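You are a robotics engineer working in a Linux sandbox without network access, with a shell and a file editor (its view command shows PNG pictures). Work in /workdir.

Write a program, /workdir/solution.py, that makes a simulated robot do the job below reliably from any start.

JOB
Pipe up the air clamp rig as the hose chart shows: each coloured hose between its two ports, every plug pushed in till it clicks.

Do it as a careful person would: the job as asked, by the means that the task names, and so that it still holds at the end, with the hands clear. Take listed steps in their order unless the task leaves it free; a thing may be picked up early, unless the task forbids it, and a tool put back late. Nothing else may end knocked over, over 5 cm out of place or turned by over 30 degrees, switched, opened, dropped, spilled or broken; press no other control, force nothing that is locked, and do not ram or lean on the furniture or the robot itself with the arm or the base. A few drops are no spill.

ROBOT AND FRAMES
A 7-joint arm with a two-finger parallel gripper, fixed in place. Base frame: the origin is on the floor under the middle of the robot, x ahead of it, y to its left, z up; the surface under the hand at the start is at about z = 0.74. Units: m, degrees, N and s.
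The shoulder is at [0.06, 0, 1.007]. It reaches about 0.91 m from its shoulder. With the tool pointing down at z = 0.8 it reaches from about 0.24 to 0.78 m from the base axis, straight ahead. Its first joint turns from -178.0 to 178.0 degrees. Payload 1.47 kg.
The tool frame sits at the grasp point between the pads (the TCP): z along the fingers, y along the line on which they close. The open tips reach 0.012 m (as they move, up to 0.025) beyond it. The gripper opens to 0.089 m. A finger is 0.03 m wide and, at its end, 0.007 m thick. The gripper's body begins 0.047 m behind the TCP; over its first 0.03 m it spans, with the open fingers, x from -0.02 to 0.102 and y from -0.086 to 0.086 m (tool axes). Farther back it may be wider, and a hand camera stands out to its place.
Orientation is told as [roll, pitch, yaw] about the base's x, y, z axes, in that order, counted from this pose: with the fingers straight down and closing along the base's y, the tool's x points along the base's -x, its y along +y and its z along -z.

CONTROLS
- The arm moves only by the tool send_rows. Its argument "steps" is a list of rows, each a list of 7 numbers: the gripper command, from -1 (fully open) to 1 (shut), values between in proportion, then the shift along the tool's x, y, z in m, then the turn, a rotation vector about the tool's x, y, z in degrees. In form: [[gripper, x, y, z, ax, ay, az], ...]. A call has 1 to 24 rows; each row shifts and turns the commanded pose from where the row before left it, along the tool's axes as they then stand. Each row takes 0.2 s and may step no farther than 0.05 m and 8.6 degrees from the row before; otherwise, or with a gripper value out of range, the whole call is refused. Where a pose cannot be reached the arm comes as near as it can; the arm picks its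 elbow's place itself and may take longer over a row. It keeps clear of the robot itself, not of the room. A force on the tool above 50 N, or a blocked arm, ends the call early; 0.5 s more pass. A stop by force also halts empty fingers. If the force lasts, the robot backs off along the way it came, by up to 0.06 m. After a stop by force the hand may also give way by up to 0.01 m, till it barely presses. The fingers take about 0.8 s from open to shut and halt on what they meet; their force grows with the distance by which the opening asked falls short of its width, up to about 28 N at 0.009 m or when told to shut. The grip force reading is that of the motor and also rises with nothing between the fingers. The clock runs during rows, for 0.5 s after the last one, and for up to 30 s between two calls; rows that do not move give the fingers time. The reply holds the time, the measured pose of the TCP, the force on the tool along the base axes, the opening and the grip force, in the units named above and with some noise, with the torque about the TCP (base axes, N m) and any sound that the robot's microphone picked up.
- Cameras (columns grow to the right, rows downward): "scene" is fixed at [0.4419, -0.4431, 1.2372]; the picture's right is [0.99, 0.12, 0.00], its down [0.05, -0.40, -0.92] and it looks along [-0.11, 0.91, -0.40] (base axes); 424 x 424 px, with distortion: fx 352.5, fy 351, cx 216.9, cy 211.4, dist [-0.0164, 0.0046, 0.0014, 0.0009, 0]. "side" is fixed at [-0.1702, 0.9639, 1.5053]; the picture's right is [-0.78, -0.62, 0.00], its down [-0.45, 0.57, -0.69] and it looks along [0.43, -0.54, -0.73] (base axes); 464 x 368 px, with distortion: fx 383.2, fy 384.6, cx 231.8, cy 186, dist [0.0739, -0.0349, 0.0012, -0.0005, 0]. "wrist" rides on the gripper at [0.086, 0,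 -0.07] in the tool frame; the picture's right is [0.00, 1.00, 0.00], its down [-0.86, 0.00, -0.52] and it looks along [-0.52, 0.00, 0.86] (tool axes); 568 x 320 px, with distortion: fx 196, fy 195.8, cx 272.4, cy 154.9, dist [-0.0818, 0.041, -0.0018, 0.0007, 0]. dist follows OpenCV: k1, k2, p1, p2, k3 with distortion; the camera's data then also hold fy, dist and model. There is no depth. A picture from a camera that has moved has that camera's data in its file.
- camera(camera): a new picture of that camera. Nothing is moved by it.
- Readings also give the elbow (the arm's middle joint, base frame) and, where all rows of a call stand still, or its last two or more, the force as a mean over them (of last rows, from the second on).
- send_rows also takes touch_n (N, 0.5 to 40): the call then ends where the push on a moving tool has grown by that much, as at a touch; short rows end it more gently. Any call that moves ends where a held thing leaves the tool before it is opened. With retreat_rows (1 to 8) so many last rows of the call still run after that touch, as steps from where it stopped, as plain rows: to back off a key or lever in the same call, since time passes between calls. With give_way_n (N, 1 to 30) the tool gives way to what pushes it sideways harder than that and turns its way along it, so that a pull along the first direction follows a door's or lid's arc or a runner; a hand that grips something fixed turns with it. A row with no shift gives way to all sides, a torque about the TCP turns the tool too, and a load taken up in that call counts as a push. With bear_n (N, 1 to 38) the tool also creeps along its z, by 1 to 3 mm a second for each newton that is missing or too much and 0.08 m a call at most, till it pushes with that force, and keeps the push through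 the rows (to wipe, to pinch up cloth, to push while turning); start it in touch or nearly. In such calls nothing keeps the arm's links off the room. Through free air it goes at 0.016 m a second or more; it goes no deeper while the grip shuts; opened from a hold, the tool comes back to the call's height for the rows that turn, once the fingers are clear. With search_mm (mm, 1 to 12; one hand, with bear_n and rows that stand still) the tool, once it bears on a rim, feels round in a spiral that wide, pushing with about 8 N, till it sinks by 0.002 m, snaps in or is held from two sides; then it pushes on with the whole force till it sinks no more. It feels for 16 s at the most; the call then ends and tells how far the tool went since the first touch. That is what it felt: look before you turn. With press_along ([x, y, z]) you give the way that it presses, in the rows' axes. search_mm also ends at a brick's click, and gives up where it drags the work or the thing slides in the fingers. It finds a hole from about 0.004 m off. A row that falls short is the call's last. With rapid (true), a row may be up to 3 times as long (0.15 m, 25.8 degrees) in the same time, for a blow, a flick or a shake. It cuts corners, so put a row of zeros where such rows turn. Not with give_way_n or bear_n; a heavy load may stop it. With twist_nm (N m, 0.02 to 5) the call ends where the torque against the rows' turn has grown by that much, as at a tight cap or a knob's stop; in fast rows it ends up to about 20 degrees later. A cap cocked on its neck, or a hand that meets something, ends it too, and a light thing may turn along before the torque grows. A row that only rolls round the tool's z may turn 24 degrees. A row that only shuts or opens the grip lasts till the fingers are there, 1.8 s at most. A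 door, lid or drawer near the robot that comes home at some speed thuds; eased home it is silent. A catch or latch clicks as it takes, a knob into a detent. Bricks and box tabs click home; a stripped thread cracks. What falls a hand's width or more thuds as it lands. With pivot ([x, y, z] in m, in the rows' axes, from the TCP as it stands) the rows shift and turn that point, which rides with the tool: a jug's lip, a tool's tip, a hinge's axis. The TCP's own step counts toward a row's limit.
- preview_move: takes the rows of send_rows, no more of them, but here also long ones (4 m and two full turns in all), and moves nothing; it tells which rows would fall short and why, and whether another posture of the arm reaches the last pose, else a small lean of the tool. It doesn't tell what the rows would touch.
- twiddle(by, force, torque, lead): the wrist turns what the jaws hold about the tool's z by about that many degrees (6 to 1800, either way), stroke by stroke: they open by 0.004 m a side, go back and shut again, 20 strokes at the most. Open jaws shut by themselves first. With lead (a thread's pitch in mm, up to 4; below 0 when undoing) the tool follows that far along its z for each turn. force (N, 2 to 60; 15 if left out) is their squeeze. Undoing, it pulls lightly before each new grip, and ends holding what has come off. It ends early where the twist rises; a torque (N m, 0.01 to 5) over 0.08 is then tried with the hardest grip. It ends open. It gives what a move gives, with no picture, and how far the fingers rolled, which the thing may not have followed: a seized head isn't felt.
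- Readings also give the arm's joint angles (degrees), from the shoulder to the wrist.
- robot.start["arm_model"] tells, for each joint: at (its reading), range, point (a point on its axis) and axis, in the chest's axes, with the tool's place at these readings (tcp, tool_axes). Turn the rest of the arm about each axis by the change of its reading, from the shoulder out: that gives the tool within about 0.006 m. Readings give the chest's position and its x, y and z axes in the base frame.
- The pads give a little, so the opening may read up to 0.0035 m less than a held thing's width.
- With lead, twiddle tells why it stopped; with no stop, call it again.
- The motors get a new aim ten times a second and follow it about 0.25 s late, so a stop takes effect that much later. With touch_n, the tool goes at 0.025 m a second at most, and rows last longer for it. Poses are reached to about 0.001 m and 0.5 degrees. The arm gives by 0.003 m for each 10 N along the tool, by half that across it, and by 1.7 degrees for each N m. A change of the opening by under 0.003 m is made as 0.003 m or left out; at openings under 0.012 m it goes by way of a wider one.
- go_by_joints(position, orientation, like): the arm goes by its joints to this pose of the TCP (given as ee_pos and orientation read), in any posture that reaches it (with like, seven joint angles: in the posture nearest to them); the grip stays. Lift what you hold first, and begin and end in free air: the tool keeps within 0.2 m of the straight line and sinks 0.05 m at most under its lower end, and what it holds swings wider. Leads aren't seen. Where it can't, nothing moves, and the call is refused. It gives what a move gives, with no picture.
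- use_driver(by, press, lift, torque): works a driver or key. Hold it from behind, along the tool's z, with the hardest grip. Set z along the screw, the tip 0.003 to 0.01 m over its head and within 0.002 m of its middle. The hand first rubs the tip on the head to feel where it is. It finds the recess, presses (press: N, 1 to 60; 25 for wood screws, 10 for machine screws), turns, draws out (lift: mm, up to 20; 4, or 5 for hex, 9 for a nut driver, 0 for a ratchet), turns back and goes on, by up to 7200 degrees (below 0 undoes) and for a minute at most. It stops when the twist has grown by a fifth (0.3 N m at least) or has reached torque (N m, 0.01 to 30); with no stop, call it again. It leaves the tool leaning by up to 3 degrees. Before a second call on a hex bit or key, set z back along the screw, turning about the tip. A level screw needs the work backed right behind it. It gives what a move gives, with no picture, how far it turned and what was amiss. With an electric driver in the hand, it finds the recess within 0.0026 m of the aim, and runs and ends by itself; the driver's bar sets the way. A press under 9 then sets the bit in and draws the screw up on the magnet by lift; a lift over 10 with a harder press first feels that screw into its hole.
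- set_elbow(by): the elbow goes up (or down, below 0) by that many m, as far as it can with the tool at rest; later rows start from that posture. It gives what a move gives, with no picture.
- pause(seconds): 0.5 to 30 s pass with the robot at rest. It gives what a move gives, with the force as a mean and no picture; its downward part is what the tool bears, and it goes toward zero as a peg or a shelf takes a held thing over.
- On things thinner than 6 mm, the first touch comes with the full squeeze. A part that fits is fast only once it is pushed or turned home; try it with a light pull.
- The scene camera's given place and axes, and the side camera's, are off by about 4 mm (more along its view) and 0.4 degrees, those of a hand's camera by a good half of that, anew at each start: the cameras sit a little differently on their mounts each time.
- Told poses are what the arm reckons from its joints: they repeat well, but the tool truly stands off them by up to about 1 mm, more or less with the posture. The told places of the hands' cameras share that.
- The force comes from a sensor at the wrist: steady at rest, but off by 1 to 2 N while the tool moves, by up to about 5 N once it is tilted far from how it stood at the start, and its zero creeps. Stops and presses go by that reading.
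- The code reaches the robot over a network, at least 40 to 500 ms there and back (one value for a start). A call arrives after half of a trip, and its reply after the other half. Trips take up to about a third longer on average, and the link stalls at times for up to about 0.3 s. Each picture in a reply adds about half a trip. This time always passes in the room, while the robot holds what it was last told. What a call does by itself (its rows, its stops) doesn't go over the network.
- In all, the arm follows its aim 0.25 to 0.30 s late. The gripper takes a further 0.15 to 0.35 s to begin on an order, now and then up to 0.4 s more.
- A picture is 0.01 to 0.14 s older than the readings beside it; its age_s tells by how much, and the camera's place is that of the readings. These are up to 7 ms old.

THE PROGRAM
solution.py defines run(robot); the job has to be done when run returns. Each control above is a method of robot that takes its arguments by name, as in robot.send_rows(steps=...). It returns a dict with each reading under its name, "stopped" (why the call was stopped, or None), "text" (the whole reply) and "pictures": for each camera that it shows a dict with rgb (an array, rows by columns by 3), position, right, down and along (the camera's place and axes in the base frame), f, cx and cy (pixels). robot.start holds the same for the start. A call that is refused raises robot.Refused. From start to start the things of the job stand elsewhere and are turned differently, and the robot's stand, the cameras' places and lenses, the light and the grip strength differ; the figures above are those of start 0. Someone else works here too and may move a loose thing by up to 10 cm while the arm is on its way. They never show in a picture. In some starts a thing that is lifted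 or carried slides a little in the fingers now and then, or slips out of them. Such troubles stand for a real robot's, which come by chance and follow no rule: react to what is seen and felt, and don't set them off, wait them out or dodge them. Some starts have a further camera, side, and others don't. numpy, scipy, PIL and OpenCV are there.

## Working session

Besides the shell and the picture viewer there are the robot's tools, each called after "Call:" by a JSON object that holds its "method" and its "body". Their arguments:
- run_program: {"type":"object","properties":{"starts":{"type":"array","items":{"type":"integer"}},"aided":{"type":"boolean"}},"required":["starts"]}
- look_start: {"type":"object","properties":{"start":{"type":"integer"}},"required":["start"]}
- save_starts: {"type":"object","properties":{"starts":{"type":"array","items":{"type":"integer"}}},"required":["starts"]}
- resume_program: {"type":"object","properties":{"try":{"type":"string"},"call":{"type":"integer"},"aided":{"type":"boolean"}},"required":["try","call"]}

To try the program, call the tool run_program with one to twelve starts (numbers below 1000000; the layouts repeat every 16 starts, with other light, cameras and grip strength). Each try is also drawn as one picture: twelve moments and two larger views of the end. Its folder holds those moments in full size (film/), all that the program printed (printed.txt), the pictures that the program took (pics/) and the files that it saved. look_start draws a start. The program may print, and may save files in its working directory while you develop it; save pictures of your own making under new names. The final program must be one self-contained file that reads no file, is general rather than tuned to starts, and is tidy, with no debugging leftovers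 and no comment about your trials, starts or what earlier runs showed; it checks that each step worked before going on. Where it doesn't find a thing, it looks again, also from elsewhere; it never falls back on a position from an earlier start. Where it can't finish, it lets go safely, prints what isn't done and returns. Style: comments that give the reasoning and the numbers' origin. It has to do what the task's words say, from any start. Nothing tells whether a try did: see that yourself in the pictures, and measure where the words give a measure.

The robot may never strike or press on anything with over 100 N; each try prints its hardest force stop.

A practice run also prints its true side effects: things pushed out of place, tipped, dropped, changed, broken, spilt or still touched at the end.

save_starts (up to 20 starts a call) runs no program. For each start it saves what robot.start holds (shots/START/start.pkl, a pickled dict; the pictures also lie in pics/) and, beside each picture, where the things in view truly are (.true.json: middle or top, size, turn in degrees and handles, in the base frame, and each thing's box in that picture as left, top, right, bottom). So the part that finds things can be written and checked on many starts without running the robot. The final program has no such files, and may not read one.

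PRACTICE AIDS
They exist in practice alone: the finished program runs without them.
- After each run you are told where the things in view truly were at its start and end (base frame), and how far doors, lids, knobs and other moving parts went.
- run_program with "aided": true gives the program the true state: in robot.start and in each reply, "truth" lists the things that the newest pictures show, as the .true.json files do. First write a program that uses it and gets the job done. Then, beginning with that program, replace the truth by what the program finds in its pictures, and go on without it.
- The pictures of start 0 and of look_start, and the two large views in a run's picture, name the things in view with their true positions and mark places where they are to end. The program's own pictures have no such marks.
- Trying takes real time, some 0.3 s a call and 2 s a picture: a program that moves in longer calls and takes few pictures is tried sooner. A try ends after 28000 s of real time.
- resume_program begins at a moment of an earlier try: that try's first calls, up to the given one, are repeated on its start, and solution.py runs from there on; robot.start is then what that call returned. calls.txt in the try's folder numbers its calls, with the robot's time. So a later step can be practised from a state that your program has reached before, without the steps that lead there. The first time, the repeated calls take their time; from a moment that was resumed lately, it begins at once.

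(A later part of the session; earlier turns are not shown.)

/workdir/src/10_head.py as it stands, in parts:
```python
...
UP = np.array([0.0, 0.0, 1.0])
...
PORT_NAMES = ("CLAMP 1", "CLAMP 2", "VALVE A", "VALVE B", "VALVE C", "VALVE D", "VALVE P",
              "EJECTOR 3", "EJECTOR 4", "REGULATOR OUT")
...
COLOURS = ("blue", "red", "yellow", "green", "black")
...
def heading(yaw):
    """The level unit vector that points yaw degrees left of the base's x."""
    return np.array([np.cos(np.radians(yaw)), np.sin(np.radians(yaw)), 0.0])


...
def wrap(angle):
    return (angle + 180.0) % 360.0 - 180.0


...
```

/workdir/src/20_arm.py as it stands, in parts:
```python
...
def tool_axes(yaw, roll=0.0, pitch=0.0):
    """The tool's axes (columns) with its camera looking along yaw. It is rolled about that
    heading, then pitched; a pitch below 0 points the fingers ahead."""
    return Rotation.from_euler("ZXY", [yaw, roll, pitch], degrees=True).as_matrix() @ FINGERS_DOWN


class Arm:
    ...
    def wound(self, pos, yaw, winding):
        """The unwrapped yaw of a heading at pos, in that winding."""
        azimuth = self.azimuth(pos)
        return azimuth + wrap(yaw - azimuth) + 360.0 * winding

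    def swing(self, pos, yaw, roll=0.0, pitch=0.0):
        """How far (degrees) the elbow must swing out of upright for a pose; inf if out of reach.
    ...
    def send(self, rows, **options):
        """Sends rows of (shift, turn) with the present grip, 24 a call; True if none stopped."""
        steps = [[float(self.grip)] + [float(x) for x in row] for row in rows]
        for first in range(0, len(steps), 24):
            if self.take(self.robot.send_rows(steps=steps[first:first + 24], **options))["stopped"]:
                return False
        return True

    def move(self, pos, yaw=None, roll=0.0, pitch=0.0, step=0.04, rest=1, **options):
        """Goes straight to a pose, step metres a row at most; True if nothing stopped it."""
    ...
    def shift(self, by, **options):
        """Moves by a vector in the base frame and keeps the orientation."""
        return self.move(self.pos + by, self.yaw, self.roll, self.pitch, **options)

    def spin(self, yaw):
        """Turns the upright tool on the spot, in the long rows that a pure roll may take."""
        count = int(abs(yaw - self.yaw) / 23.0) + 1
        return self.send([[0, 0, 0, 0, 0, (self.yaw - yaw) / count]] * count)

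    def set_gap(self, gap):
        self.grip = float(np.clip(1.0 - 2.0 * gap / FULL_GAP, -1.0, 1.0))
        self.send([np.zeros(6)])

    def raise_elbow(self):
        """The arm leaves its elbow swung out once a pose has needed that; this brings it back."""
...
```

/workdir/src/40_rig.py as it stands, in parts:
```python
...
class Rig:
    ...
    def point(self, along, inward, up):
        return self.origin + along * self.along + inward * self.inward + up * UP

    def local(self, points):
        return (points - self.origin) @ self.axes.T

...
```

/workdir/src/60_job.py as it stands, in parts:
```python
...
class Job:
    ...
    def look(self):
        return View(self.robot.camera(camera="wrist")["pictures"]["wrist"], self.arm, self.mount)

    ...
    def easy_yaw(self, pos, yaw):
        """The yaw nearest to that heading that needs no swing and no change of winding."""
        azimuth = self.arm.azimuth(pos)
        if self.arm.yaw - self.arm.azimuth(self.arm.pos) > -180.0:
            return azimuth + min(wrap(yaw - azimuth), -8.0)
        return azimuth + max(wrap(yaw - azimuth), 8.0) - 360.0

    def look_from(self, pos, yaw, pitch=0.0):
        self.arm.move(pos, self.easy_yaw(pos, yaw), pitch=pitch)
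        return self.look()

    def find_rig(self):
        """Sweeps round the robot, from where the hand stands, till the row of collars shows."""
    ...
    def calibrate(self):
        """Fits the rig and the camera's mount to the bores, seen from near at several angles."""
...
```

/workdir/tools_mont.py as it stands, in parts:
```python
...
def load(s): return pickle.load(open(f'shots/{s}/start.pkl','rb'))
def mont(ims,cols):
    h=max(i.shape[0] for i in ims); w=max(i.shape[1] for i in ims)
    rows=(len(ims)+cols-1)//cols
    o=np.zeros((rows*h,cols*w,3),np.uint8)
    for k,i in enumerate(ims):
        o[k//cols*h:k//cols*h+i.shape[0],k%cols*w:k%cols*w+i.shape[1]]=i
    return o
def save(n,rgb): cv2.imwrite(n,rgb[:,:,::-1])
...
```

```bash
cd /workdir && cat src/30_view.py src/40_rig.py src/60_job.py
```

```text
# ------------------------------------------------------------------------------- the camera

class View:
    """A picture of the wrist camera with its projection. mount corrects the told place (m) and
    axes (rad) of the camera, both in the camera's own axes."""

    def __init__(self, picture, arm, mount):
        self.rgb = np.ascontiguousarray(picture["rgb"])
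        self.told_pos = np.array(picture["position"], float)
        left, _, right = np.linalg.svd(np.array([picture[k] for k in ("right", "down", "along")]))
        self.told_axes = left @ right
        self.focal = np.array([picture["f"], picture.get("fy", picture["f"])])
        self.centre = np.array([picture["cx"], picture["cy"]])
        self.dist = np.array(picture.get("dist", np.zeros(5)), float)
        self.tool_pos, self.tool_axes, self.gap = arm.pos, arm.axes, arm.gap
        self.remount(mount)

    def remount(self, mount):
        self.pos = self.told_pos + mount[:3] @ self.told_axes
        self.axes = Rotation.from_rotvec(mount[3:]).as_matrix() @ self.told_axes

    def distort(self, x, y):
        k1, k2, p1, p2, k3 = self.dist
        r2 = np.minimum(x * x + y * y, 4.0)
        gain = 1 + r2 * (k1 + r2 * (k2 + r2 * k3))
        return np.stack([x * gain + 2 * p1 * x * y + p2 * (r2 + 2 * x * x),
                         y * gain + p1 * (r2 + 2 * y * y) + 2 * p2 * x * y], -1)

    def depth(self, points):
        return (points - self.pos) @ self.axes[2]

    def project(self, points):
        q = (points - self.pos) @ self.axes.T
        z = np.maximum(q[..., 2], 1e-3)
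        return self.distort(q[..., 0] / z, q[..., 1] / z) * self.focal + self.centre

    def ray(self, pixels):
        seen = (np.asarray(pixels, float) - self.centre) / self.focal
        xy = seen.copy()
        for _ in range(12):
            xy += 0.8 * (seen - self.distort(xy[..., 0], xy[..., 1]))
        return unit(np.concatenate([xy, np.ones_like(xy[..., :1])], -1) @ self.axes)

    def on_plane(self, pixels, point, normal=UP):
        rays = self.ray(pixels)
        return self.pos + rays * (((point - self.pos) @ normal) / (rays @ normal))[..., None]

    def sample(self, image, points, outside=0.0):
        """The image's values where points (any shape by 3) are seen."""
        pixels = self.project(points).astype(np.float32).reshape(-1, 2)
        # remap takes maps of under 32767 rows and columns.
        padded = np.resize(pixels, (-(-len(pixels) // 1024), 1024, 2))
        values = cv2.remap(image, padded, None, cv2.INTER_LINEAR, borderValue=(outside,) * 4)
        values = values.reshape((-1,) + image.shape[2:])[:len(pixels)]
        return values.reshape(points.shape[:-1] + image.shape[2:])

    def balanced(self):
        """The picture as floats, scaled so that the bench's wood has its usual colour."""
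        rgb = self.rgb.astype(np.float32) + 1.0
        warmth = np.log(rgb[..., 0] / rgb[..., 2])
        wood = (warmth > 0.25) & (warmth < 0.9) & (rgb[..., 1] > 50)
        if wood.mean() < 0.03:
            return rgb
        return rgb * (WOOD / np.median(rgb[wood], axis=0))

    def paint(self, corners):
        """Where the picture is covered by convex solids, each given by its corners."""
        cover = np.zeros(self.rgb.shape[:2], np.uint8)
        for points in corners:
            points = points[self.depth(points) > 0.01]
            if len(points) > 2:
                outline = cv2.convexHull(np.round(self.project(points)).astype(np.int32))
                cv2.fillConvexPoly(cover, outline, 1)
        return cv2.dilate(cover, np.ones((5, 5), np.uint8)) > 0

    def behind_hand(self):
        boxes = hand_boxes(self.gap)[:-2]
        cover = self.paint([self.tool_pos + lattice(box, 3) @ self.tool_axes.T for box in boxes])
        # The gripper's body fills the picture's foot, from 34 degrees below its axis on.
        cover[int(self.centre[1] + 0.66 * self.focal[1]):] = True
        return cover


def colour_shares(rgb):
    """For each colour, how much of each pixel it fills (0 to 1), from a balanced picture.

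    Each measure is 0.5 about midway between the wood, lit or shaded, and the hose. Brass counts
    as yellow. Black is told from shadow by being grey where shaded wood stays brown."""
    red, green, blue = np.moveaxis(cv2.GaussianBlur(rgb, (0, 0), 0.5), -1, 0)
    total = red + green + blue + 20.0
    shares = {
        "blue": ramp((blue - np.maximum(red, green)) / total, -0.02, 0.14),
        "red": ramp((red - green - np.abs(green - blue)) / total, 0.06, 0.26),
        "green": ramp((green - np.maximum(red, blue)) / total, -0.02, 0.14),
        "yellow": np.minimum(ramp((green - blue) / total, 0.13, 0.25),
                             ramp((red - green) / total, -0.06, 0.0)),
    }
    around = cv2.morphologyEx(total, cv2.MORPH_CLOSE, np.ones((35, 35), np.uint8))
    dark = ramp(1.0 - total / cv2.blur(around, (15, 15)), 0.1, 0.4)
    grey = ramp((red - blue) / total, 0.14, 0.06)
    plain = ramp((np.max(rgb, -1) - np.min(rgb, -1)) / total, 0.2, 0.12)
    shares["black"] = np.minimum(np.minimum(dark, grey), plain)
    return shares


# ---------------------------------------------------------------------------------- the rig

class Rig:
    """The rig's frame: its origin is on the bench under port C's mouth, the first axis runs
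    along the row of ports to the right, the second into the ports and the third up."""

    def __init__(self, x, y, bench, yaw):
        self.origin = np.array([x, y, bench])
        self.bench, self.yaw = bench, yaw
        self.along, self.inward = heading(yaw - 90.0), heading(yaw)
        self.axes = np.array([self.along, self.inward, UP])
        self.ports = self.point(PORT_ALONG[:, None], 0.0, PORT_HEIGHT)

    def point(self, along, inward, up):
        return self.origin + along * self.along + inward * self.inward + up * UP

    def local(self, points):
        return (points - self.origin) @ self.axes.T

    def solids(self):
        return [self.origin + lattice(box, 2) @ self.axes for box in RIG_BOXES]

    def distance(self, points):
        """How far points are from the nearest part of the rig."""
        local = self.local(points)[..., None, :]
        outside = np.maximum(RIG_BOXES[:, 0::2] - local, local - RIG_BOXES[:, 1::2])
        return np.linalg.norm(np.maximum(outside, 0.0), axis=-1).min(-1)


def blueness(rgb):
    return (rgb[..., 2] - rgb[..., 0]) / (rgb[..., 2] + rgb[..., 0] + 20.0)


def collar_spots(view, height):
    """Where small blue spots lie, if they are at that height. A collar is 15 mm across."""
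    blue = (blueness(view.balanced) > 0.1).astype(np.uint8)
    _, _, stats, centres = cv2.connectedComponentsWithStats(blue)
    spots = []
    for (_, _, width, tall, area), centre in zip(stats[1:], centres[1:]):
        spot = view.on_plane(centre, height * UP)
        depth = view.depth(spot)
        size = max(width, tall) * depth / view.focal[0]
        if 0.05 < depth < 0.6 and area >= 5 and 0.007 < size < 0.04:
            spots.append(spot)
    return spots


def match_rig(spots, bench):
    """The rig whose ports meet most of the spots, and which ports do. Its ports face the robot."""
    best, best_met, best_score = None, np.zeros(len(PORT_ALONG), bool), 0.0
    if len(spots) < 2:
        return best, best_met
    tree = cKDTree(spots)
    for a, b in itertools.permutations(spots, 2):
        span, yaw = np.linalg.norm(b - a), bearing(b - a) + 90.0
        if span < 0.09 or heading(yaw) @ a < 0:
            continue
        for i, _ in np.argwhere(np.abs(PORT_ALONG - PORT_ALONG[:, None] - span) < 0.012):
            rig = Rig(*(a - PORT_ALONG[i] * unit(b - a))[:2], bench, yaw)
            miss = tree.query(rig.ports)[0] / 0.014
            score = np.maximum(1 - miss ** 2, 0).sum()
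            if score > best_score:
                best, best_met, best_score = rig, miss < 1, score
    return best, best_met


def find_bore(view, rig, port, reach):
    """The pixel of a port's bore, looked for within reach of where the rig has it, or None.

    The picture is unrolled onto the plane of the mouths, where the bore is a dark disc within
    a blue ring whatever the view."""
    cell = 0.00025
    ring = int(0.006 / cell)
    half = int(reach / cell) + ring
    ticks = np.arange(-half, half + 1) * cell
    plane = rig.ports[port] + ticks[None, :, None] * rig.along + ticks[:, None, None] * UP
    rgb = view.balanced
    blue = view.sample(np.maximum(rgb[..., 2] - 0.9 * rgb[..., 0], 0), plane)
    radius = np.hypot(*np.mgrid[-ring:ring + 1, -ring:ring + 1]) * cell
    inside = radius < 0.006
    pattern = np.clip((radius - BORE_RADIUS) / 0.001 + 0.5, 0, 1)
    pattern = ((pattern - pattern[inside].mean()) * inside).astype(np.float32)
    score = cv2.matchTemplate(blue, pattern, cv2.TM_CCORR)
    row, col = np.array(np.unravel_index(score.argmax(), score.shape)) + ring
    turn = np.linspace(0, 2 * np.pi, 16, endpoint=False)
    rim = ndimage.map_coordinates(blue, [row + 20 * np.sin(turn), col + 20 * np.cos(turn)], order=1)
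    whole = rim.min() > max(6.0, 0.2 * rim.max()) and blue[row, col] < 0.6 * np.median(rim)
    at_edge = max(abs(row - half), abs(col - half)) >= half - ring
    return view.project(plane[row, col]) if whole and not at_edge else None


def fit_rig(rig, sightings):
    """The rig and the camera's mount that best explain (view, port, pixel) sightings, with the
    median miss in pixels. The mount is held to its stated 2.5 mm and 0.25 degrees."""
    views = {id(view): view for view, _, _ in sightings}.values()

    def misses(x):
        ports = Rig(*x[:4]).ports
        for view in views:
            view.remount(x[4:])
        pixels = [view.project(ports[port]) - pixel for view, port, pixel in sightings]
        return np.r_[np.ravel(pixels) / 0.7, x[4:7] / 0.0025, x[7:] / 0.005]

    start = np.r_[rig.origin, rig.yaw, np.zeros(6)]
    scale = np.r_[[0.001] * 3, 0.1, [0.001] * 3, [0.002] * 3]
    x = least_squares(misses, start, x_scale=scale, loss="soft_l1").x
    return Rig(*x[:4]), x[4:], 0.7 * np.median(np.abs(misses(x)[:-6]))


# ---------------------------------------------------------------------------------- the job

class Job:
    def __init__(self, robot):
        self.robot = robot
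        self.arm = Arm(robot)
        self.mount = np.zeros(6)
        self.rig = None

    def look(self):
        return View(self.robot.camera(camera="wrist")["pictures"]["wrist"], self.arm, self.mount)

    @property
    def winding(self):
        return round((self.arm.yaw - self.arm.wound(self.arm.pos, self.arm.yaw, 0)) / 360.0)

    def easy_yaw(self, pos, yaw):
        """The yaw nearest to that heading that needs no swing and no change of winding."""
        azimuth = self.arm.azimuth(pos)
        if self.arm.yaw - self.arm.azimuth(self.arm.pos) > -180.0:
            return azimuth + min(wrap(yaw - azimuth), -8.0)
        return azimuth + max(wrap(yaw - azimuth), 8.0) - 360.0

    def look_from(self, pos, yaw, pitch=0.0):
        self.arm.move(pos, self.easy_yaw(pos, yaw), pitch=pitch)
        return self.look()

    def find_rig(self):
        """Sweeps round the robot, from where the hand stands, till the row of collars shows."""
        first = self.arm.azimuth(self.arm.pos)
        spots = []
        for radius, height in ((0.44, 0.27), (0.52, 0.24), (0.34, 0.30)):
            for turn in (0, -25, 25, -50, 50, -80, 80):
                azimuth = float(np.clip(first + turn, -130.0, 130.0))
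                pos = self.arm.shoulder * [1, 1, 0] + radius * heading(azimuth)
                view = self.look_from(pos + (BENCH_ABOUT + height) * UP, azimuth)
                spots += collar_spots(view, BENCH_ABOUT + PORT_HEIGHT)
                rig, met = match_rig(spots, BENCH_ABOUT)
                if met.sum() >= 8:
                    return rig
        raise GiveUp("the rig was not found")

    def calibrate(self):
        """Fits the rig and the camera's mount to the bores, seen from near at several angles."""
        rig, sightings = self.rig, []
        stations = ((0.27, -0.10, 0, 0), (0.12, -0.10, 0, 0), (0.10, -0.09, -40, 0),
                    (0.0, -0.09, 0, 12), (-0.03, -0.09, 0, -15), (-0.10, -0.09, -35, 0),
                    (-0.25, -0.09, 25, 0), (-0.22, -0.10, 0, 0))
        for along, inward, turn, pitch in stations:
            view = self.look_from(rig.point(along, inward, 0.125), rig.yaw + turn, pitch)
            for port, mouth in enumerate(rig.ports):
                if unit(mouth - view.pos) @ rig.inward > 0.5:
                    pixel = find_bore(view, rig, port, 0.014)
                    if pixel is not None:
                        sightings.append((view, port, pixel))
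        self.rig, self.mount, miss = fit_rig(rig, sightings)
        return sightings, miss
```

```bash
cd /workdir && cat build.sh dev_tail.py exp1.py replay.py tools_mont.py show.py t4.py; ls runs shots/0 shots/0/pics; cat shots/0/pics/*wrist*.true.json | head -80
```

```text
#!/bin/sh
cd /workdir; cat src/[0-9]*.py ${1:-/dev/null} dev_tail.py > solution.py
import pickle, traceback
class Logged:
    def __init__(s, robot):
        s.r = robot; s.start = robot.start; s.Refused = robot.Refused; s.log = [('start', {}, s.strip(robot.start))]
    def strip(s, r):
        r = dict(r); r['pictures'] = {c: {k: v for k, v in p.items() if k != 'rgb'} for c, p in r.get('pictures', {}).items()}
        return r
    def __getattr__(s, name):
        def call(**k):
            try:
                r = getattr(s.r, name)(**k)
            except s.Refused as e:
                s.log.append((name, k, {'refused': str(e)})); print('REFUSED', name, e); raise
            s.log.append((name, k, s.strip(r))); return r
        return call
_run = run
def run(robot):
    lr = Logged(robot)
    try:
        _run(lr)
    except Exception:
        traceback.print_exc(); print(traceback.format_exc())
    finally:
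        pickle.dump(lr.log, open('log.pkl', 'wb'))
def run(robot):
    job=Job(robot); arm=job.arm
    job.rig=job.find_rig(); print('coarse',job.rig.origin,job.rig.yaw)
    s,miss=job.calibrate(); rig=job.rig
    print('fine',rig.origin.round(4),round(rig.yaw,2),(job.mount*1e3).round(1),len(s),miss)
    for a,i,z,t,p in [(-.05,-.08,.30,0,-30),(0,-.02,.32,0,-20)]:
        job.look_from(rig.point(a,i,z),rig.yaw+t,p)
    arm.move(rig.point(-.2,-.19,.2),job.easy_yaw(rig.point(-.2,-.19,.2),rig.yaw))
    arm.set_gap(0.028)
    for a,i,z in [(-.28,-.19,.19),(-.1,-.19,.19),(.08,-.19,.19),(.26,-.19,.19),(.28,-.09,.15),(.14,-.07,.15),(0,-.09,.15),(-.14,-.07,.15),(-.28,-.09,.15)]:
        job.look_from(rig.point(a,i,z),rig.yaw)
import pickle,glob,cv2,numpy as np,json
def read_log(run):
    log=pickle.load(open(f'{run}/log.pkl','rb'))
    fs=sorted(glob.glob(f'{run}/pics/*.png'),key=lambda f:int(f.split('/')[-1].split('_')[0]))
    later=[f for f in fs if not f.split('/')[-1].startswith('000_')]
    rd=lambda f:np.ascontiguousarray(cv2.imread(f)[:,:,::-1])
    for name,k,r in log:
        for c,p in r.get('pictures',{}).items():
            if name=='start':
                g=[f for f in fs if f.endswith(f'000_{c}.png')]
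                if g: p['rgb']=rd(g[0])
            else:
                f=later.pop(0); assert c in f,(f,c); p['rgb']=rd(f); p['file']=f
    return log
class Diverged(BaseException): pass
class Replay:
    class Refused(Exception): pass
    def __init__(s,run,tol=2e-3):
        s.log=read_log(run); s.start=s.log[0][2]; s.i=0; s.tol=tol
    def __getattr__(s,name):
        def call(**k):
            s.i+=1
            if s.i>=len(s.log): raise Diverged('end of log')
            n,kk,r=s.log[s.i]
            if n!=name: raise Diverged(f'call {s.i}: {name} vs {n}')
            if 'refused' in r: raise s.Refused(r['refused'])
            return r
        return call
def views(S,run,mount=None):
    """all wrist views of a try as (call index, View)"""
    R=Replay(run); arm=S.Arm(R); out=[]
    for i,(n,k,r) in enumerate(R.log[1:],1):
        if 'ee_pos' in r: arm.take(r)
        if 'wrist' in r.get('pictures',{}): out.append((i,S.View(r['pictures']['wrist'],arm,np.zeros(6) if mount is None else mount)))
    return out
def calib(run):
    l=[x for x in open(f'{run}/printed.txt') if x.startswith('fine')][0]
    v=[float(x) for x in l[4:].replace('[',' ').replace(']',' ').split()]
    return v[:4],np.array(v[4:10])/1e3
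import pickle,cv2,numpy as np,sys
def load(s): return pickle.load(open(f'shots/{s}/start.pkl','rb'))
def mont(ims,cols):
    h=max(i.shape[0] for i in ims); w=max(i.shape[1] for i in ims)
    rows=(len(ims)+cols-1)//cols
    o=np.zeros((rows*h,cols*w,3),np.uint8)
    for k,i in enumerate(ims):
        o[k//cols*h:k//cols*h+i.shape[0],k%cols*w:k%cols*w+i.shape[1]]=i
    return o
def save(n,rgb): cv2.imwrite(n,rgb[:,:,::-1])
if __name__=='__main__':
  for cam in ['scene','wrist','side']:
    ims=[]
    for s in range(16):
        d=load(s)
        if cam in d['pictures']:
            i=d['pictures'][cam]['rgb'].copy()
            cv2.putText(i,str(s),(5,20),0,0.7,(255,255,0),2); ims.append(i)
    save(f'v/m_{cam}.png',mont(ims,4 if cam!='wrist' else 3))
  for s in range(16):
    d=load(s); print(s,d['ee_pos'],d['orientation'],d['joint angles'],d['chest position'],[(c,p['rgb'].shape[:2],p['f'],np.round(p['position'],2).tolist()) for c,p in d['pictures'].items()])
import sys,glob
from tools_mont import *
R=sys.argv[1]; a=int(sys.argv[2]); b=int(sys.argv[3]); cols=int(sys.argv[4]) if len(sys.argv)>4 else 3; sc=float(sys.argv[5]) if len(sys.argv)>5 else 1
fs=[f for f in sorted(glob.glob(R+'/pics/*.png')) if a<=int(f.split('/')[-1].split('_')[0])<=b]
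ims=[]
for f in fs:
    i=np.ascontiguousarray(cv2.imread(f)[:,:,::-1]); i=cv2.resize(i,None,fx=sc,fy=sc,interpolation=cv2.INTER_CUBIC); cv2.putText(i,f.split('/')[-1][:-4],(5,20),0,0.6,(255,255,0),2); ims.append(i)
save('v/a.png',mont(ims,cols)); print(len(fs))
import solution as S,sys
from replay import *
from tools_mont import *
COL={'blue':(0,80,255),'red':(255,0,0),'yellow':(255,255,0),'green':(0,220,0),'black':(255,255,255)}
def maskim(v,rig):
    sh=S.colour_shares(v.balanced); o=np.zeros(v.rgb.shape,np.float32)
    for c,m in sh.items(): o+=m[...,None]*np.float32(COL[c])
    hid=v.behind_hand|v.paint(rig.solids()); o[hid]=o[hid]*.4+(60,0,60)
    return np.clip(o,0,255).astype(np.uint8)
if __name__=='__main__':
  ims=[]
  for s,i in [(1,-9),(2,-5),(4,-6),(6,-7),(7,-4),(9,-5),(10,-6),(14,-5),(7,4)]:
    run=f'runs/006_start{s}'; r,m=calib(run); rig=S.Rig(*r); v=views(S,run,m)[i][1]
    ims.append(np.vstack([v.rgb,maskim(v,rig)]))
  save('v/a.png',mont(ims,3))
runs:
002_start0
003_start0
004_start0
005_start0
006_start1
006_start10
006_start14
006_start2
006_start4
006_start6
006_start7
006_start9

shots/0:
pics
start.pkl

shots/0/pics:
000_scene.json
000_scene.png
000_scene.true.json
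000_side.json
000_side.png
000_side.true.json
000_wrist.json
000_wrist.png
000_wrist.true.json
{"time_s": 0.0, "things": [{"name": "blue air hose", "centre": [0.053, 0.676, 0.744], "corners": [[0.017, 0.613, 0.743], [0.159, 0.691, 0.747], [0.108, 0.768, 0.747], [-0.019, 0.666, 0.743]], "top_z": 0.747}, {"name": "blue hose plug", "centre": [0.126, 0.78, 0.747], "size": [0.015, 0.015, 0.046], "yaw": -56.0, "tilt": 90, "foot_top_z": [0.74, 0.755]}, {"name": "blue hose plug", "centre": [0.177, 0.704, 0.747], "size": [0.015, 0.015, 0.046], "yaw": -56.0, "tilt": 90, "foot_top_z": [0.74, 0.755]}, {"name": "red air hose", "centre": [0.179, 0.514, 0.744], "corners": [[0.146, 0.449, 0.743], [0.284, 0.534, 0.747], [0.229, 0.608, 0.747], [0.107, 0.501, 0.743]], "top_z": 0.747, "box": [408, -62, 517, 8]}, {"name": "red hose plug", "centre": [0.247, 0.621, 0.747], "size": [0.015, 0.015, 0.046], "yaw": -54.0, "tilt": 90, "foot_top_z": [0.74, 0.755], "box": [494, -64, 526, -13]}, {"name": "red hose plug", "centre": [0.302, 0.547, 0.747], "size": [0.015, 0.015, 0.046], "yaw": -54.0, "tilt": 90, "foot_top_z": [0.74, 0.755], "box": [420, 4, 436, 35]}, {"name": "yellow air hose", "centre": [0.266, 0.458, 0.744], "corners": [[0.217, 0.395, 0.743], [0.362, 0.45, 0.747], [0.346, 0.54, 0.747], [0.196, 0.449, 0.743]], "top_z": 0.747, "box": [342, -47, 422, 60]}, {"name": "yellow hose plug", "centre": [0.367, 0.544, 0.747], "size": [0.015, 0.015, 0.046], "yaw": -80.0, "tilt": 90, "foot_top_z": [0.74, 0.755], "box": [407, 50, 420, 78]}, {"name": "yellow hose plug", "centre": [0.383, 0.453, 0.747], "size": [0.015, 0.015, 0.046], "yaw": -80.0, "tilt": 90, "foot_top_z": [0.74, 0.755], "box": [357, 59, 368, 86]}, {"name": "green air hose", "centre": [0.498, 0.302, 0.744], "corners": [[0.453, 0.246, 0.743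], [0.516, 0.232, 0.743], [0.564, 0.387, 0.747], [0.473, 0.406, 0.747]], "top_z": 0.747, "box": [242, 102, 330, 157]}, {"name": "green hose plug", "centre": [0.478, 0.428, 0.747], "size": [0.015, 0.015, 0.046], "yaw": -12.0, "tilt": 90, "foot_top_z": [0.74, 0.755], "box": [328, 115, 350, 125]}, {"name": "green hose plug", "centre": [0.569, 0.408, 0.747], "size": [0.015, 0.015, 0.046], "yaw": -11.0, "tilt": 90, "foot_top_z": [0.74, 0.755], "box": [314, 153, 334, 161]}, {"name": "black air hose", "centre": [0.552, 0.223, 0.746], "corners": [[0.484, 0.194, 0.747], [0.534, 0.154, 0.743], [0.647, 0.271, 0.747], [0.588, 0.317, 0.749]], "top_z": 0.75, "box": [212, 121, 286, 183]}, {"name": "black hose plug", "centre": [0.604, 0.332, 0.748], "size": [0.015, 0.015, 0.046], "yaw": -47.0, "tilt": 87, "foot_top_z": [0.739, 0.757], "box": [284, 162, 298, 175]}, {"name": "black hose plug", "centre": [0.661, 0.288, 0.747], "size": [0.015, 0.015, 0.046], "yaw": -40.0, "tilt": 90, "foot_top_z": [0.74, 0.755], "box": [264, 181, 280, 193]}]}
```

```bash
cd /workdir && python -c "
from tools_mont import *
import glob
ims=[]
for s in range(16):
    d=load(s); i=d['pictures']['scene']['rgb'].copy(); cv2.putText(i,str(s),(5,20),0,0.7,(255,255,0),2); ims.append(i)
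save('v/b.png',mont(ims,4))
print([ (s,list(load(s)['pictures'])) for s in range(16)])
"; ls runs/006_start2/pics | tail -14; ls runs/006_start2; python show.py runs/006_start2 40 200 3 1
```

```text
[(0, ['scene', 'wrist', 'side']), (1, ['scene', 'wrist', 'side']), (2, ['scene', 'wrist', 'side']), (3, ['scene', 'wrist', 'side']), (4, ['scene', 'wrist', 'side']), (5, ['scene', 'wrist', 'side']), (6, ['scene', 'wrist', 'side']), (7, ['scene', 'wrist', 'side']), (8, ['scene', 'wrist', 'side']), (9, ['scene', 'wrist', 'side']), (10, ['scene', 'wrist', 'side']), (11, ['scene', 'wrist', 'side']), (12, ['scene', 'wrist', 'side']), (13, ['scene', 'wrist', 'side']), (14, ['scene', 'wrist', 'side']), (15, ['scene', 'wrist', 'side'])]
037_wrist.json
037_wrist.png
039_wrist.json
039_wrist.png
041_wrist.json
041_wrist.png
044_wrist.json
044_wrist.png
046_wrist.json
046_wrist.png
048_wrist.json
048_wrist.png
051_wrist.json
051_wrist.png
calls.txt
film
film.png
log.pkl
pics
printed.txt
solution.py
5
```

View /workdir/v/a.png

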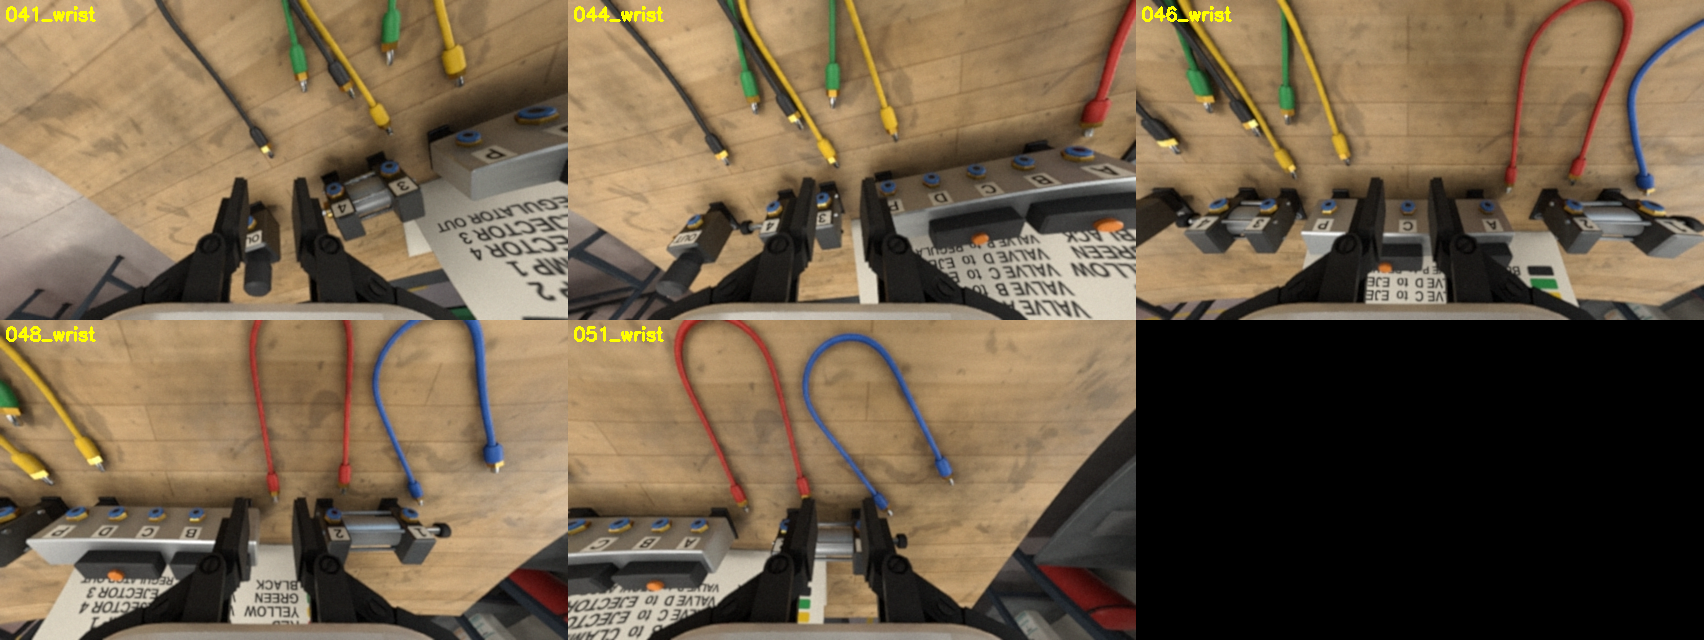

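View /workdir/v/b.png

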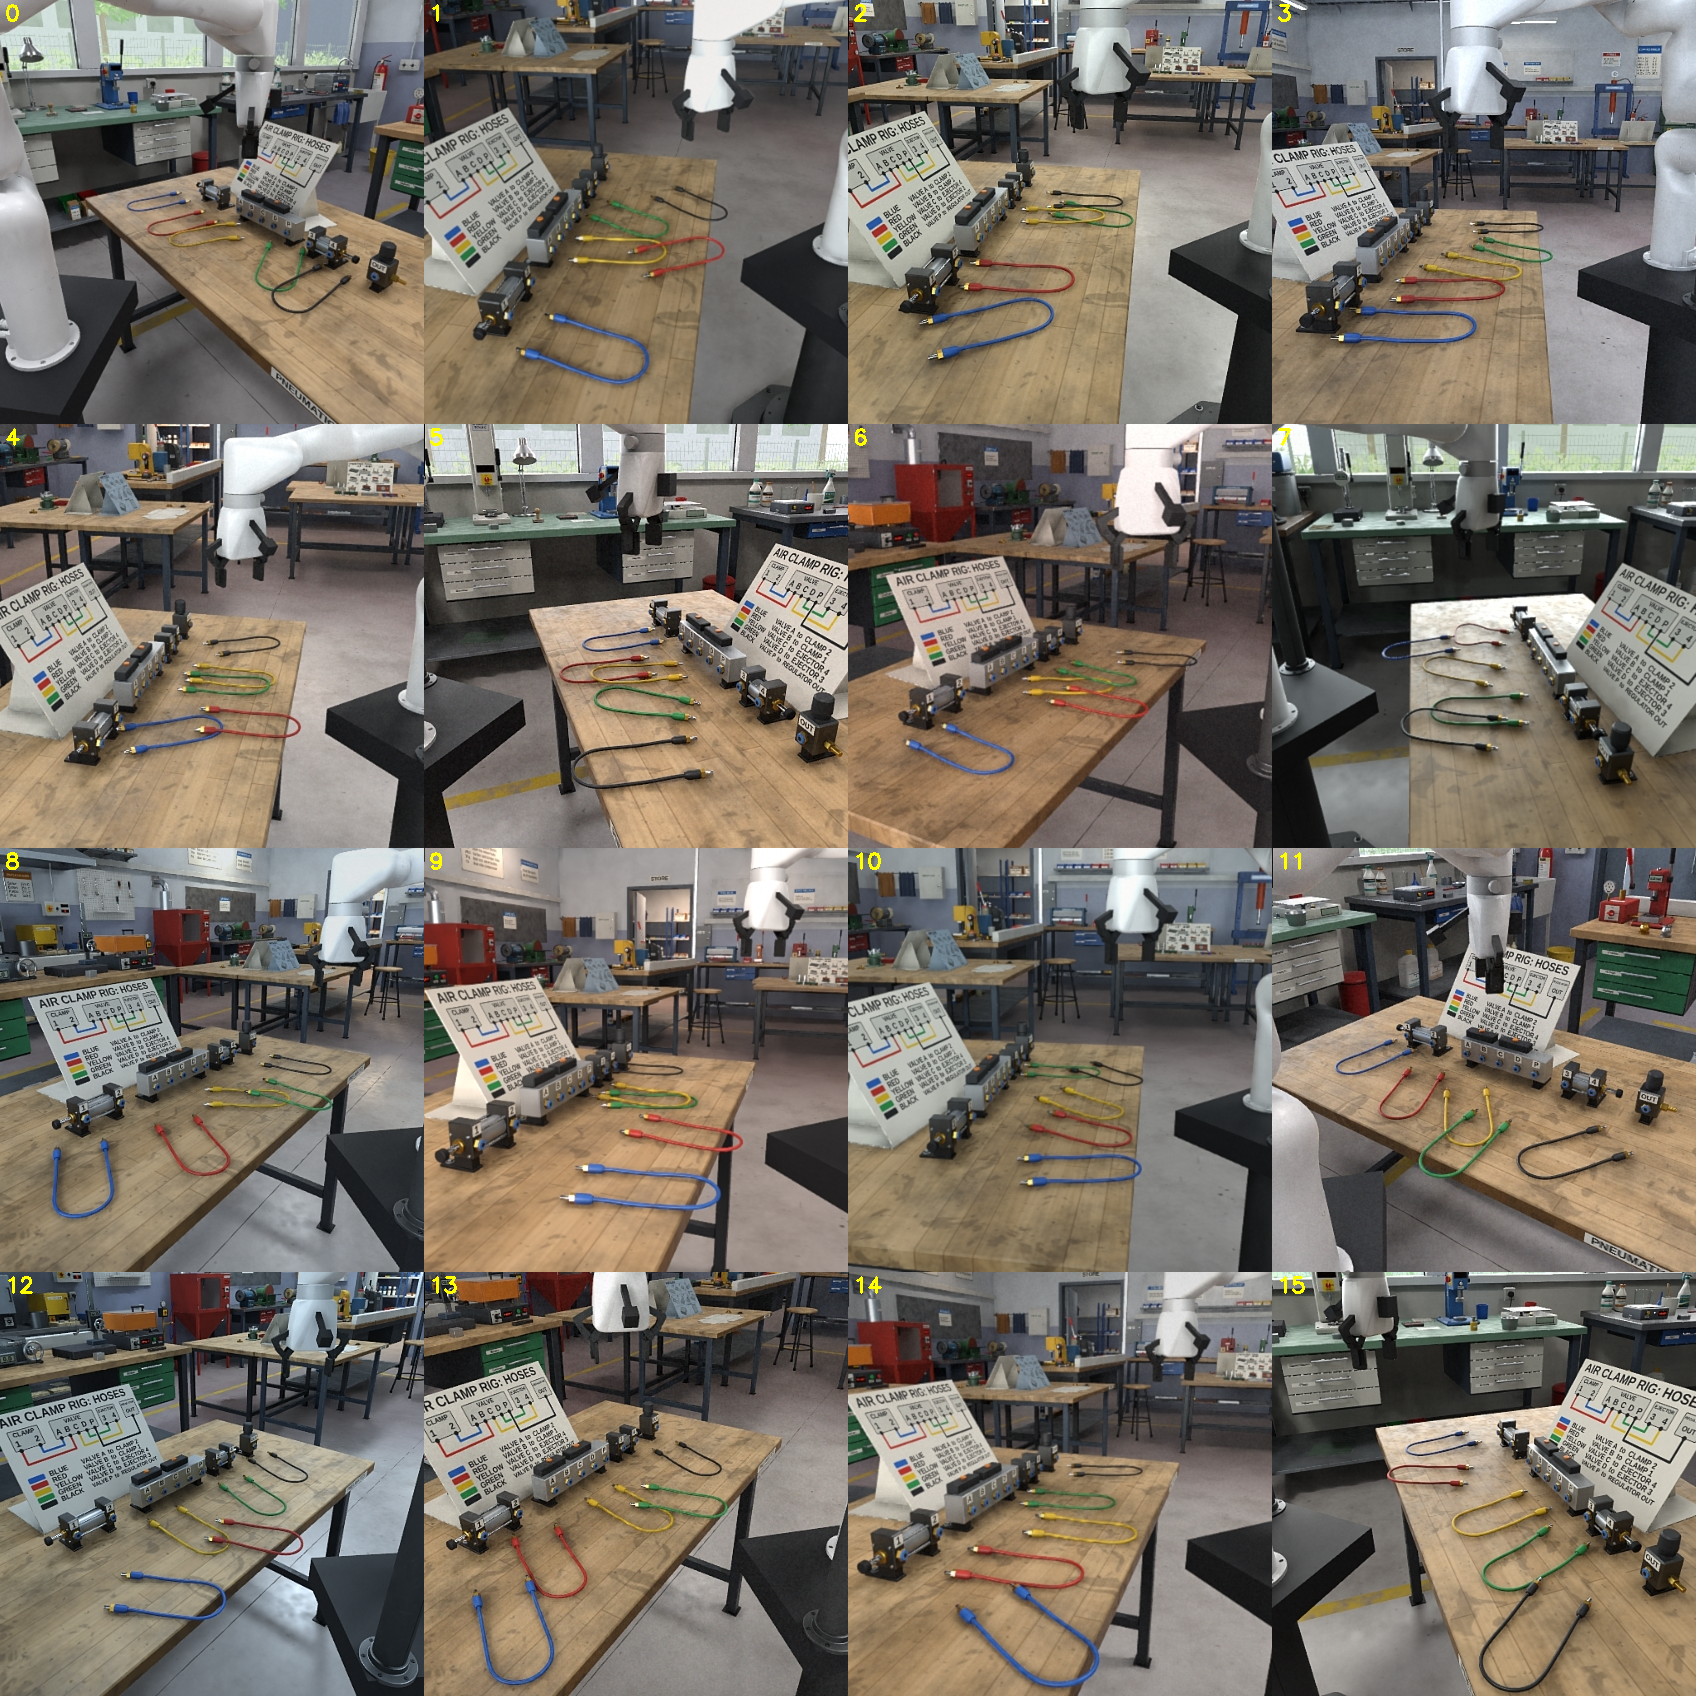

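```bash
cd /workdir && cat > exp2.py <<'EOF'
PAIRS={'blue':(1,2),'red':(0,3),'yellow':(4,8),'green':(5,7),'black':(6,9)}
def truth(robot,rig):
    r=robot.camera(camera='side' if 'side' in robot.start['pictures'] else 'scene')
    t=r['truth']; t=t['things'] if isinstance(t,dict) else t
    out={c:[] for c in COLOURS}
    for x in t:
        if x['name'].endswith('hose plug'):
            out[x['name'].split()[0]].append((np.array(x['centre']),x['yaw'],x['tilt'],x['foot_top_z']))
    return out,t
def fmt(rig,p): return f"{(rig.local(p[0])*1e3).round().astype(int).tolist()} yaw {wrap(p[1]+90-rig.yaw):.0f} tilt {p[2]}"
def survey(job):
    rig=job.rig
    for a,i,z,p in [(-.27,-.2,.2,8),(0,-.2,.2,8),(.27,-.2,.2,8),(.3,-.06,.17,0),(.15,-.05,.17,0),(0,-.06,.17,0),(-.13,-.06,.17,0),(-.25,-.09,.17,0)]:
        job.look_from(rig.point(a,i,z),rig.yaw,p)
def run(robot):
    job=Job(robot); arm=job.arm
    job.rig=job.find_rig()
    s,miss=job.calibrate(); rig=job.rig
    print('fine',rig.origin.round(4),round(rig.yaw,2),(job.mount*1e3).round(1),len(s),miss)
    arm.shift(0.06*UP); arm.set_gap(0.028)
    for colour,first in [('red',1),('blue',1),('black',0),('yellow',1),('green',0)]:
        for k,side in enumerate((first,1-first)):
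            survey(job)
            T,raw=truth(robot,rig); port=PAIRS[colour][side]
            ps=T[colour]
            if k==0:
                mean=heading(ps[0][1]+90)+heading(ps[1][1]+90); right=np.cross(mean,UP)
                idx=int(np.argsort([p[0]@right for p in ps])[side])
            else: idx=1-idx
            c,yaw,tilt,_=ps[idx]; yaw+=90
            if abs(wrap(yaw-rig.yaw))>90: yaw+=180
            print('==',colour,PORT_NAMES[port],fmt(rig,ps[idx]),'| other',fmt(rig,ps[1-idx]))
            grasp=c-0.012*heading(yaw); grasp[2]=max(rig.bench+0.0265,c[2]+0.018)
            up=grasp[2]-c[2]
            best=None
            for w in (0,-1):
                for roll in (0,15,-15):
                    at=rig.ports[port]-0.02*rig.inward+up*tool_axes(rig.yaw,roll)[:,2]*-1
                    y0,y1=arm.wound(grasp,yaw,w),arm.wound(at,rig.yaw,w)
                    sw=max(arm.swing(grasp,y0),arm.swing(at,y1,roll))+abs(roll)*.6+(5 if w!=job.winding else 0)
                    if best is None or sw<best[0]: best=(sw,w,roll,y0,y1)
            sw,w,roll,y0,y1=best; print('  plan',round(sw),w,roll)
            if not np.isfinite(sw): print('  unreachable'); break
            if abs(y0-arm.yaw)>150:
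                p=rig.point(0,-.18,.2); arm.move(p,job.easy_yaw(p,rig.yaw)); arm.spin(arm.wound(p,rig.yaw+(20 if w else -20),w))
            arm.move(grasp*[1,1,0]+(rig.bench+.17)*UP,y0)
            arm.move(grasp+0.07*UP,y0); job.look()
            arm.move(grasp+0.02*UP,y0)
            ok=arm.move(grasp,y0,touch_n=6)
            arm.set_gap(0); print('  down',ok,((arm.pos-grasp)*1e3).round(1),'gap',arm.gap,'j',np.round(arm.reply['joint angles']).tolist())
            for h in ((0.05,0.1,0.15) if k==0 else (0.07,)):
                arm.move(grasp+h*UP,y0,step=0.025,rest=3); T,_=truth(robot,rig)
                print('  lift',h,fmt(rig,T[colour][idx]),'| other',fmt(rig,T[colour][1-idx]),arm.force)
            job.look()
            ax=tool_axes(rig.yaw,roll); tip=np.array([-0.035,0,up])
            def pose(depth): return rig.ports[port]+depth*rig.inward-ax@tip
            arm.move((pose(-0.025))*[1,1,0]+arm.pos[2]*UP,y1,roll,step=0.025)
            arm.move(pose(-0.025),y1,roll,step=0.02,rest=2); job.look()
            T,_=truth(robot,rig); print('  front',fmt(rig,T[colour][idx]),'| other',fmt(rig,T[colour][1-idx]),arm.force,'j',np.round(arm.reply['joint angles']).tolist())
            arm.move(pose(-0.005),y1,roll,rest=2); job.look()
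            arm.heard=''
            ok=arm.move(pose(0.010),y1,roll,touch_n=10,step=0.005)
            d=(arm.pos-pose(0))@rig.inward; print('  touch',ok,round(d*1e3,1),rig.axes@arm.force,arm.heard)
            for n in range(10):
                if arm.heard or -arm.force@rig.inward>38: break
                arm.send([np.r_[arm.axes.T@rig.inward*0.003,0,0,0],np.zeros(6),np.zeros(6)])
                print('   push',round((arm.pos-pose(0))@rig.inward*1e3,1),(rig.axes@arm.force).round(1),arm.heard)
            f=-arm.force@rig.inward
            arm.send([np.r_[-arm.axes.T@rig.inward*0.0003*f,0,0,0],np.zeros(6),np.zeros(6)]); job.look()
            arm.set_gap(0.028)
            arm.shift(-0.06*arm.axes[:,2]); arm.move(arm.pos+0.04*UP-0.02*rig.inward,arm.yaw)
            arm.raise_elbow()
    survey(job)
    T,_=truth(robot,rig)
    for c in COLOURS: print(c,[fmt(rig,p) for p in T[c]])
EOF
./build.sh exp2.py
```

```text
(no output)
```

Call:
{"method": "run_program", "body": {"starts": [14], "aided": true}}

```text
start 14: the program ran to its end; ended at 801 s after 542 calls; force stops 0; side effects: none; picture: runs/007_start14/film.png
truly, at the start (base frame, m): blue air hose middle [-0.013, 0.59, 0.744]; blue hose plug middle [0.089, 0.665, 0.747], turned -75.0 degrees; blue hose plug middle [0.113, 0.576, 0.747], turned -75.0 degrees; red air hose middle [0.169, 0.528, 0.744]; red hose plug middle [0.204, 0.65, 0.747], turned -37.0 degrees; red hose plug middle [0.277, 0.594, 0.747], turned -37.0 degrees; yellow air hose middle [0.269, 0.358, 0.744]; yellow hose plug middle [0.305, 0.479, 0.747], turned -38.0 degrees; yellow hose plug middle [0.378, 0.423, 0.747], turned -38.0 degrees; green air hose middle [0.444, 0.303, 0.744]; green hose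 plug middle [0.467, 0.428, 0.747], turned -32.0 degrees; green hose plug middle [0.545, 0.38, 0.747], turned -32.0 degrees; black air hose middle [0.641, 0.091, 0.744]; black hose plug middle [0.641, 0.218, 0.747], turned -21.0 degrees; black hose plug middle [0.726, 0.185, 0.747], turned -21.0 degrees
truly, at the end (base frame, m): blue air hose middle [-0.013, 0.59, 0.744]; blue hose plug middle [0.089, 0.665, 0.747], turned -75.0 degrees; blue hose plug middle [0.113, 0.576, 0.747], turned -75.0 degrees; red air hose middle [0.169, 0.528, 0.744]; red hose plug middle [0.204, 0.65, 0.747], turned -37.0 degrees; red hose plug middle [0.277, 0.594, 0.747], turned -37.0 degrees; yellow air hose middle [0.474, 0.297, 0.759]; yellow hose plug middle [0.458, 0.452, 0.749], turned -15.0 degrees; yellow hose plug middle [0.615, 0.326, 0.785], turned -46.0 degrees; green air hose middle [0.452, 0.304, 0.754]; green hose plug middle [0.469, 0.428, 0.747], turned -29.0 degrees; green hose plug middle [0.569, 0.371, 0.785], turned -45.0 degrees; black air hose middle [0.537, 0.264, 0.77]; black hose plug middle [0.514, 0.428, 0.785], turned -44.0 degrees; black hose plug middle [0.7, 0.241, 0.785], turned -46.0 degrees
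.0]
  lift 0.07 [65, -128, 73] yaw 49 tilt 88 | other [244, -10, 46] yaw 0 tilt 91 [-0.07 -0.47 -0.37]
  front [-2, -49, 40] yaw 0 tilt 87 | other [244, -10, 46] yaw 0 tilt 91 [ 0.24 -0.46 -0.53] j [60.0, 33.0, -13.0, 102.0, 30.0, 50.0, 163.0]
  touch False -0.1 [ 0.49595665 -0.35217468 -0.5       ] 
   push 2.9 [ 0.5 -1.3 -2.3] 
   push 3.2 [ 1.3 -7.7  0. ] 
   push 3.3 [  1.6 -13.7   2.6] 
   push 3.5 [  2.5 -22.1   5.9] 
   push 4.2 [  2.3 -27.3   6.4] 
   push 5.6 [  2.1 -29.9   4.6] 
   push 6.2 [  2.1 -33.5   5.1] 
   push 8.0 [  1.8 -35.5   3.5] 
   push 10.1 [  1.1 -35.6   1.3] 
   push 17.2 [  1.2 -24.6  -2.4] 
== green VALVE D [64, -42, 8] yaw 15 tilt 90 | other [156, -21, 8] yaw 14 tilt 90
  plan 9 -1 15
  down False [-0.5  0.5 13.7] gap 0.0 j [71.0, 38.0, -28.0, 100.0, 24.0, 47.0, 151.0]
  lift 0.05 [67, -41, 8] yaw 14 tilt 90 | other [156, -21, 8] yaw 14 tilt 90 [-0.17 -0.45 -0.28]
  lift 0.1 [67, -41, 8] yaw 14 tilt 90 | other [156, -21, 8] yaw 14 tilt 90 [-0.1  -0.4  -0.13]
  lift 0.15 [67, -41, 8] yaw 14 tilt 90 | other [156, -21, 8] yaw 14 tilt 90 [-0.12 -0.35 -0.25]
  front [67, -41, 8] yaw 14 tilt 90 | other [156, -21, 8] yaw 14 tilt 90 [-0.1  -0.36 -0.38] j [65.0, 35.0, -26.0, 101.0, 37.0, 54.0, 154.0]
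  touch True 10.2 [ 0.28441572 -0.56489618 -0.2       ] 
   push 12.8 [ 0.3 -0.5 -0.2] 
   push 16.0 [ 0.2 -0.4 -0.2] 
   push 19.6 [ 0.2 -0.4 -0.2] 
   push 19.6 [ 0.  -6.4  2. ] 
   push 19.8 [  0.1 -15.3   5.2] 
   push 19.9 [  0.4 -23.5   8.3] 
   push 19.9 [  0.7 -32.   11.4] 
   push 19.9 [  0.5 -38.6  14.2] 
== green EJECTOR 3 [156, -21, 8] yaw 14 tilt 90 | other [67, -41, 8] yaw 14 tilt 90
  plan 0 -1 0
  down True [-0.2 -0.2  0.1] gap 0.0148 j [58.0, 43.0, -25.0, 94.0, 23.0, 48.0, 145.0]
  lift 0.07 [154, -21, 78] yaw 14 tilt 90 | other [67, -41, 8] yaw 15 tilt 90 [-0.11 -0.65 -0.42]
  front [179, -47, 45] yaw 0 tilt 90 | other [67, -42, 9] yaw 17 tilt 91 [ 0.37 -0.29 -0.68] j [60.0, 36.0, -29.0, 100.0, 22.0, 50.0, 156.0]
  touch True 7.5 [-1.46347131 -7.7115661   2.8       ] 
   push 8.5 [ -1.6 -13.1   5.6] 
   push 9.6 [ -2.7 -18.7   7.9] 
   push 13.5 [ -2.7 -16.8   7.1] snap
blue ['[-368, -143, 8] yaw -30 tilt 90', '[-288, -189, 8] yaw -30 tilt 90']
red ['[-276, -72, 8] yaw 8 tilt 90', '[-185, -60, 8] yaw 8 tilt 90']
yellow ['[43, -32, 10] yaw 30 tilt 86', '[243, -9, 46] yaw -1 tilt 91']
green ['[68, -41, 8] yaw 16 tilt 90', '[179, -10, 46] yaw 0 tilt 90']
black ['[100, -9, 46] yaw 1 tilt 91', '[363, -9, 46] yaw -1 tilt 91']
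```

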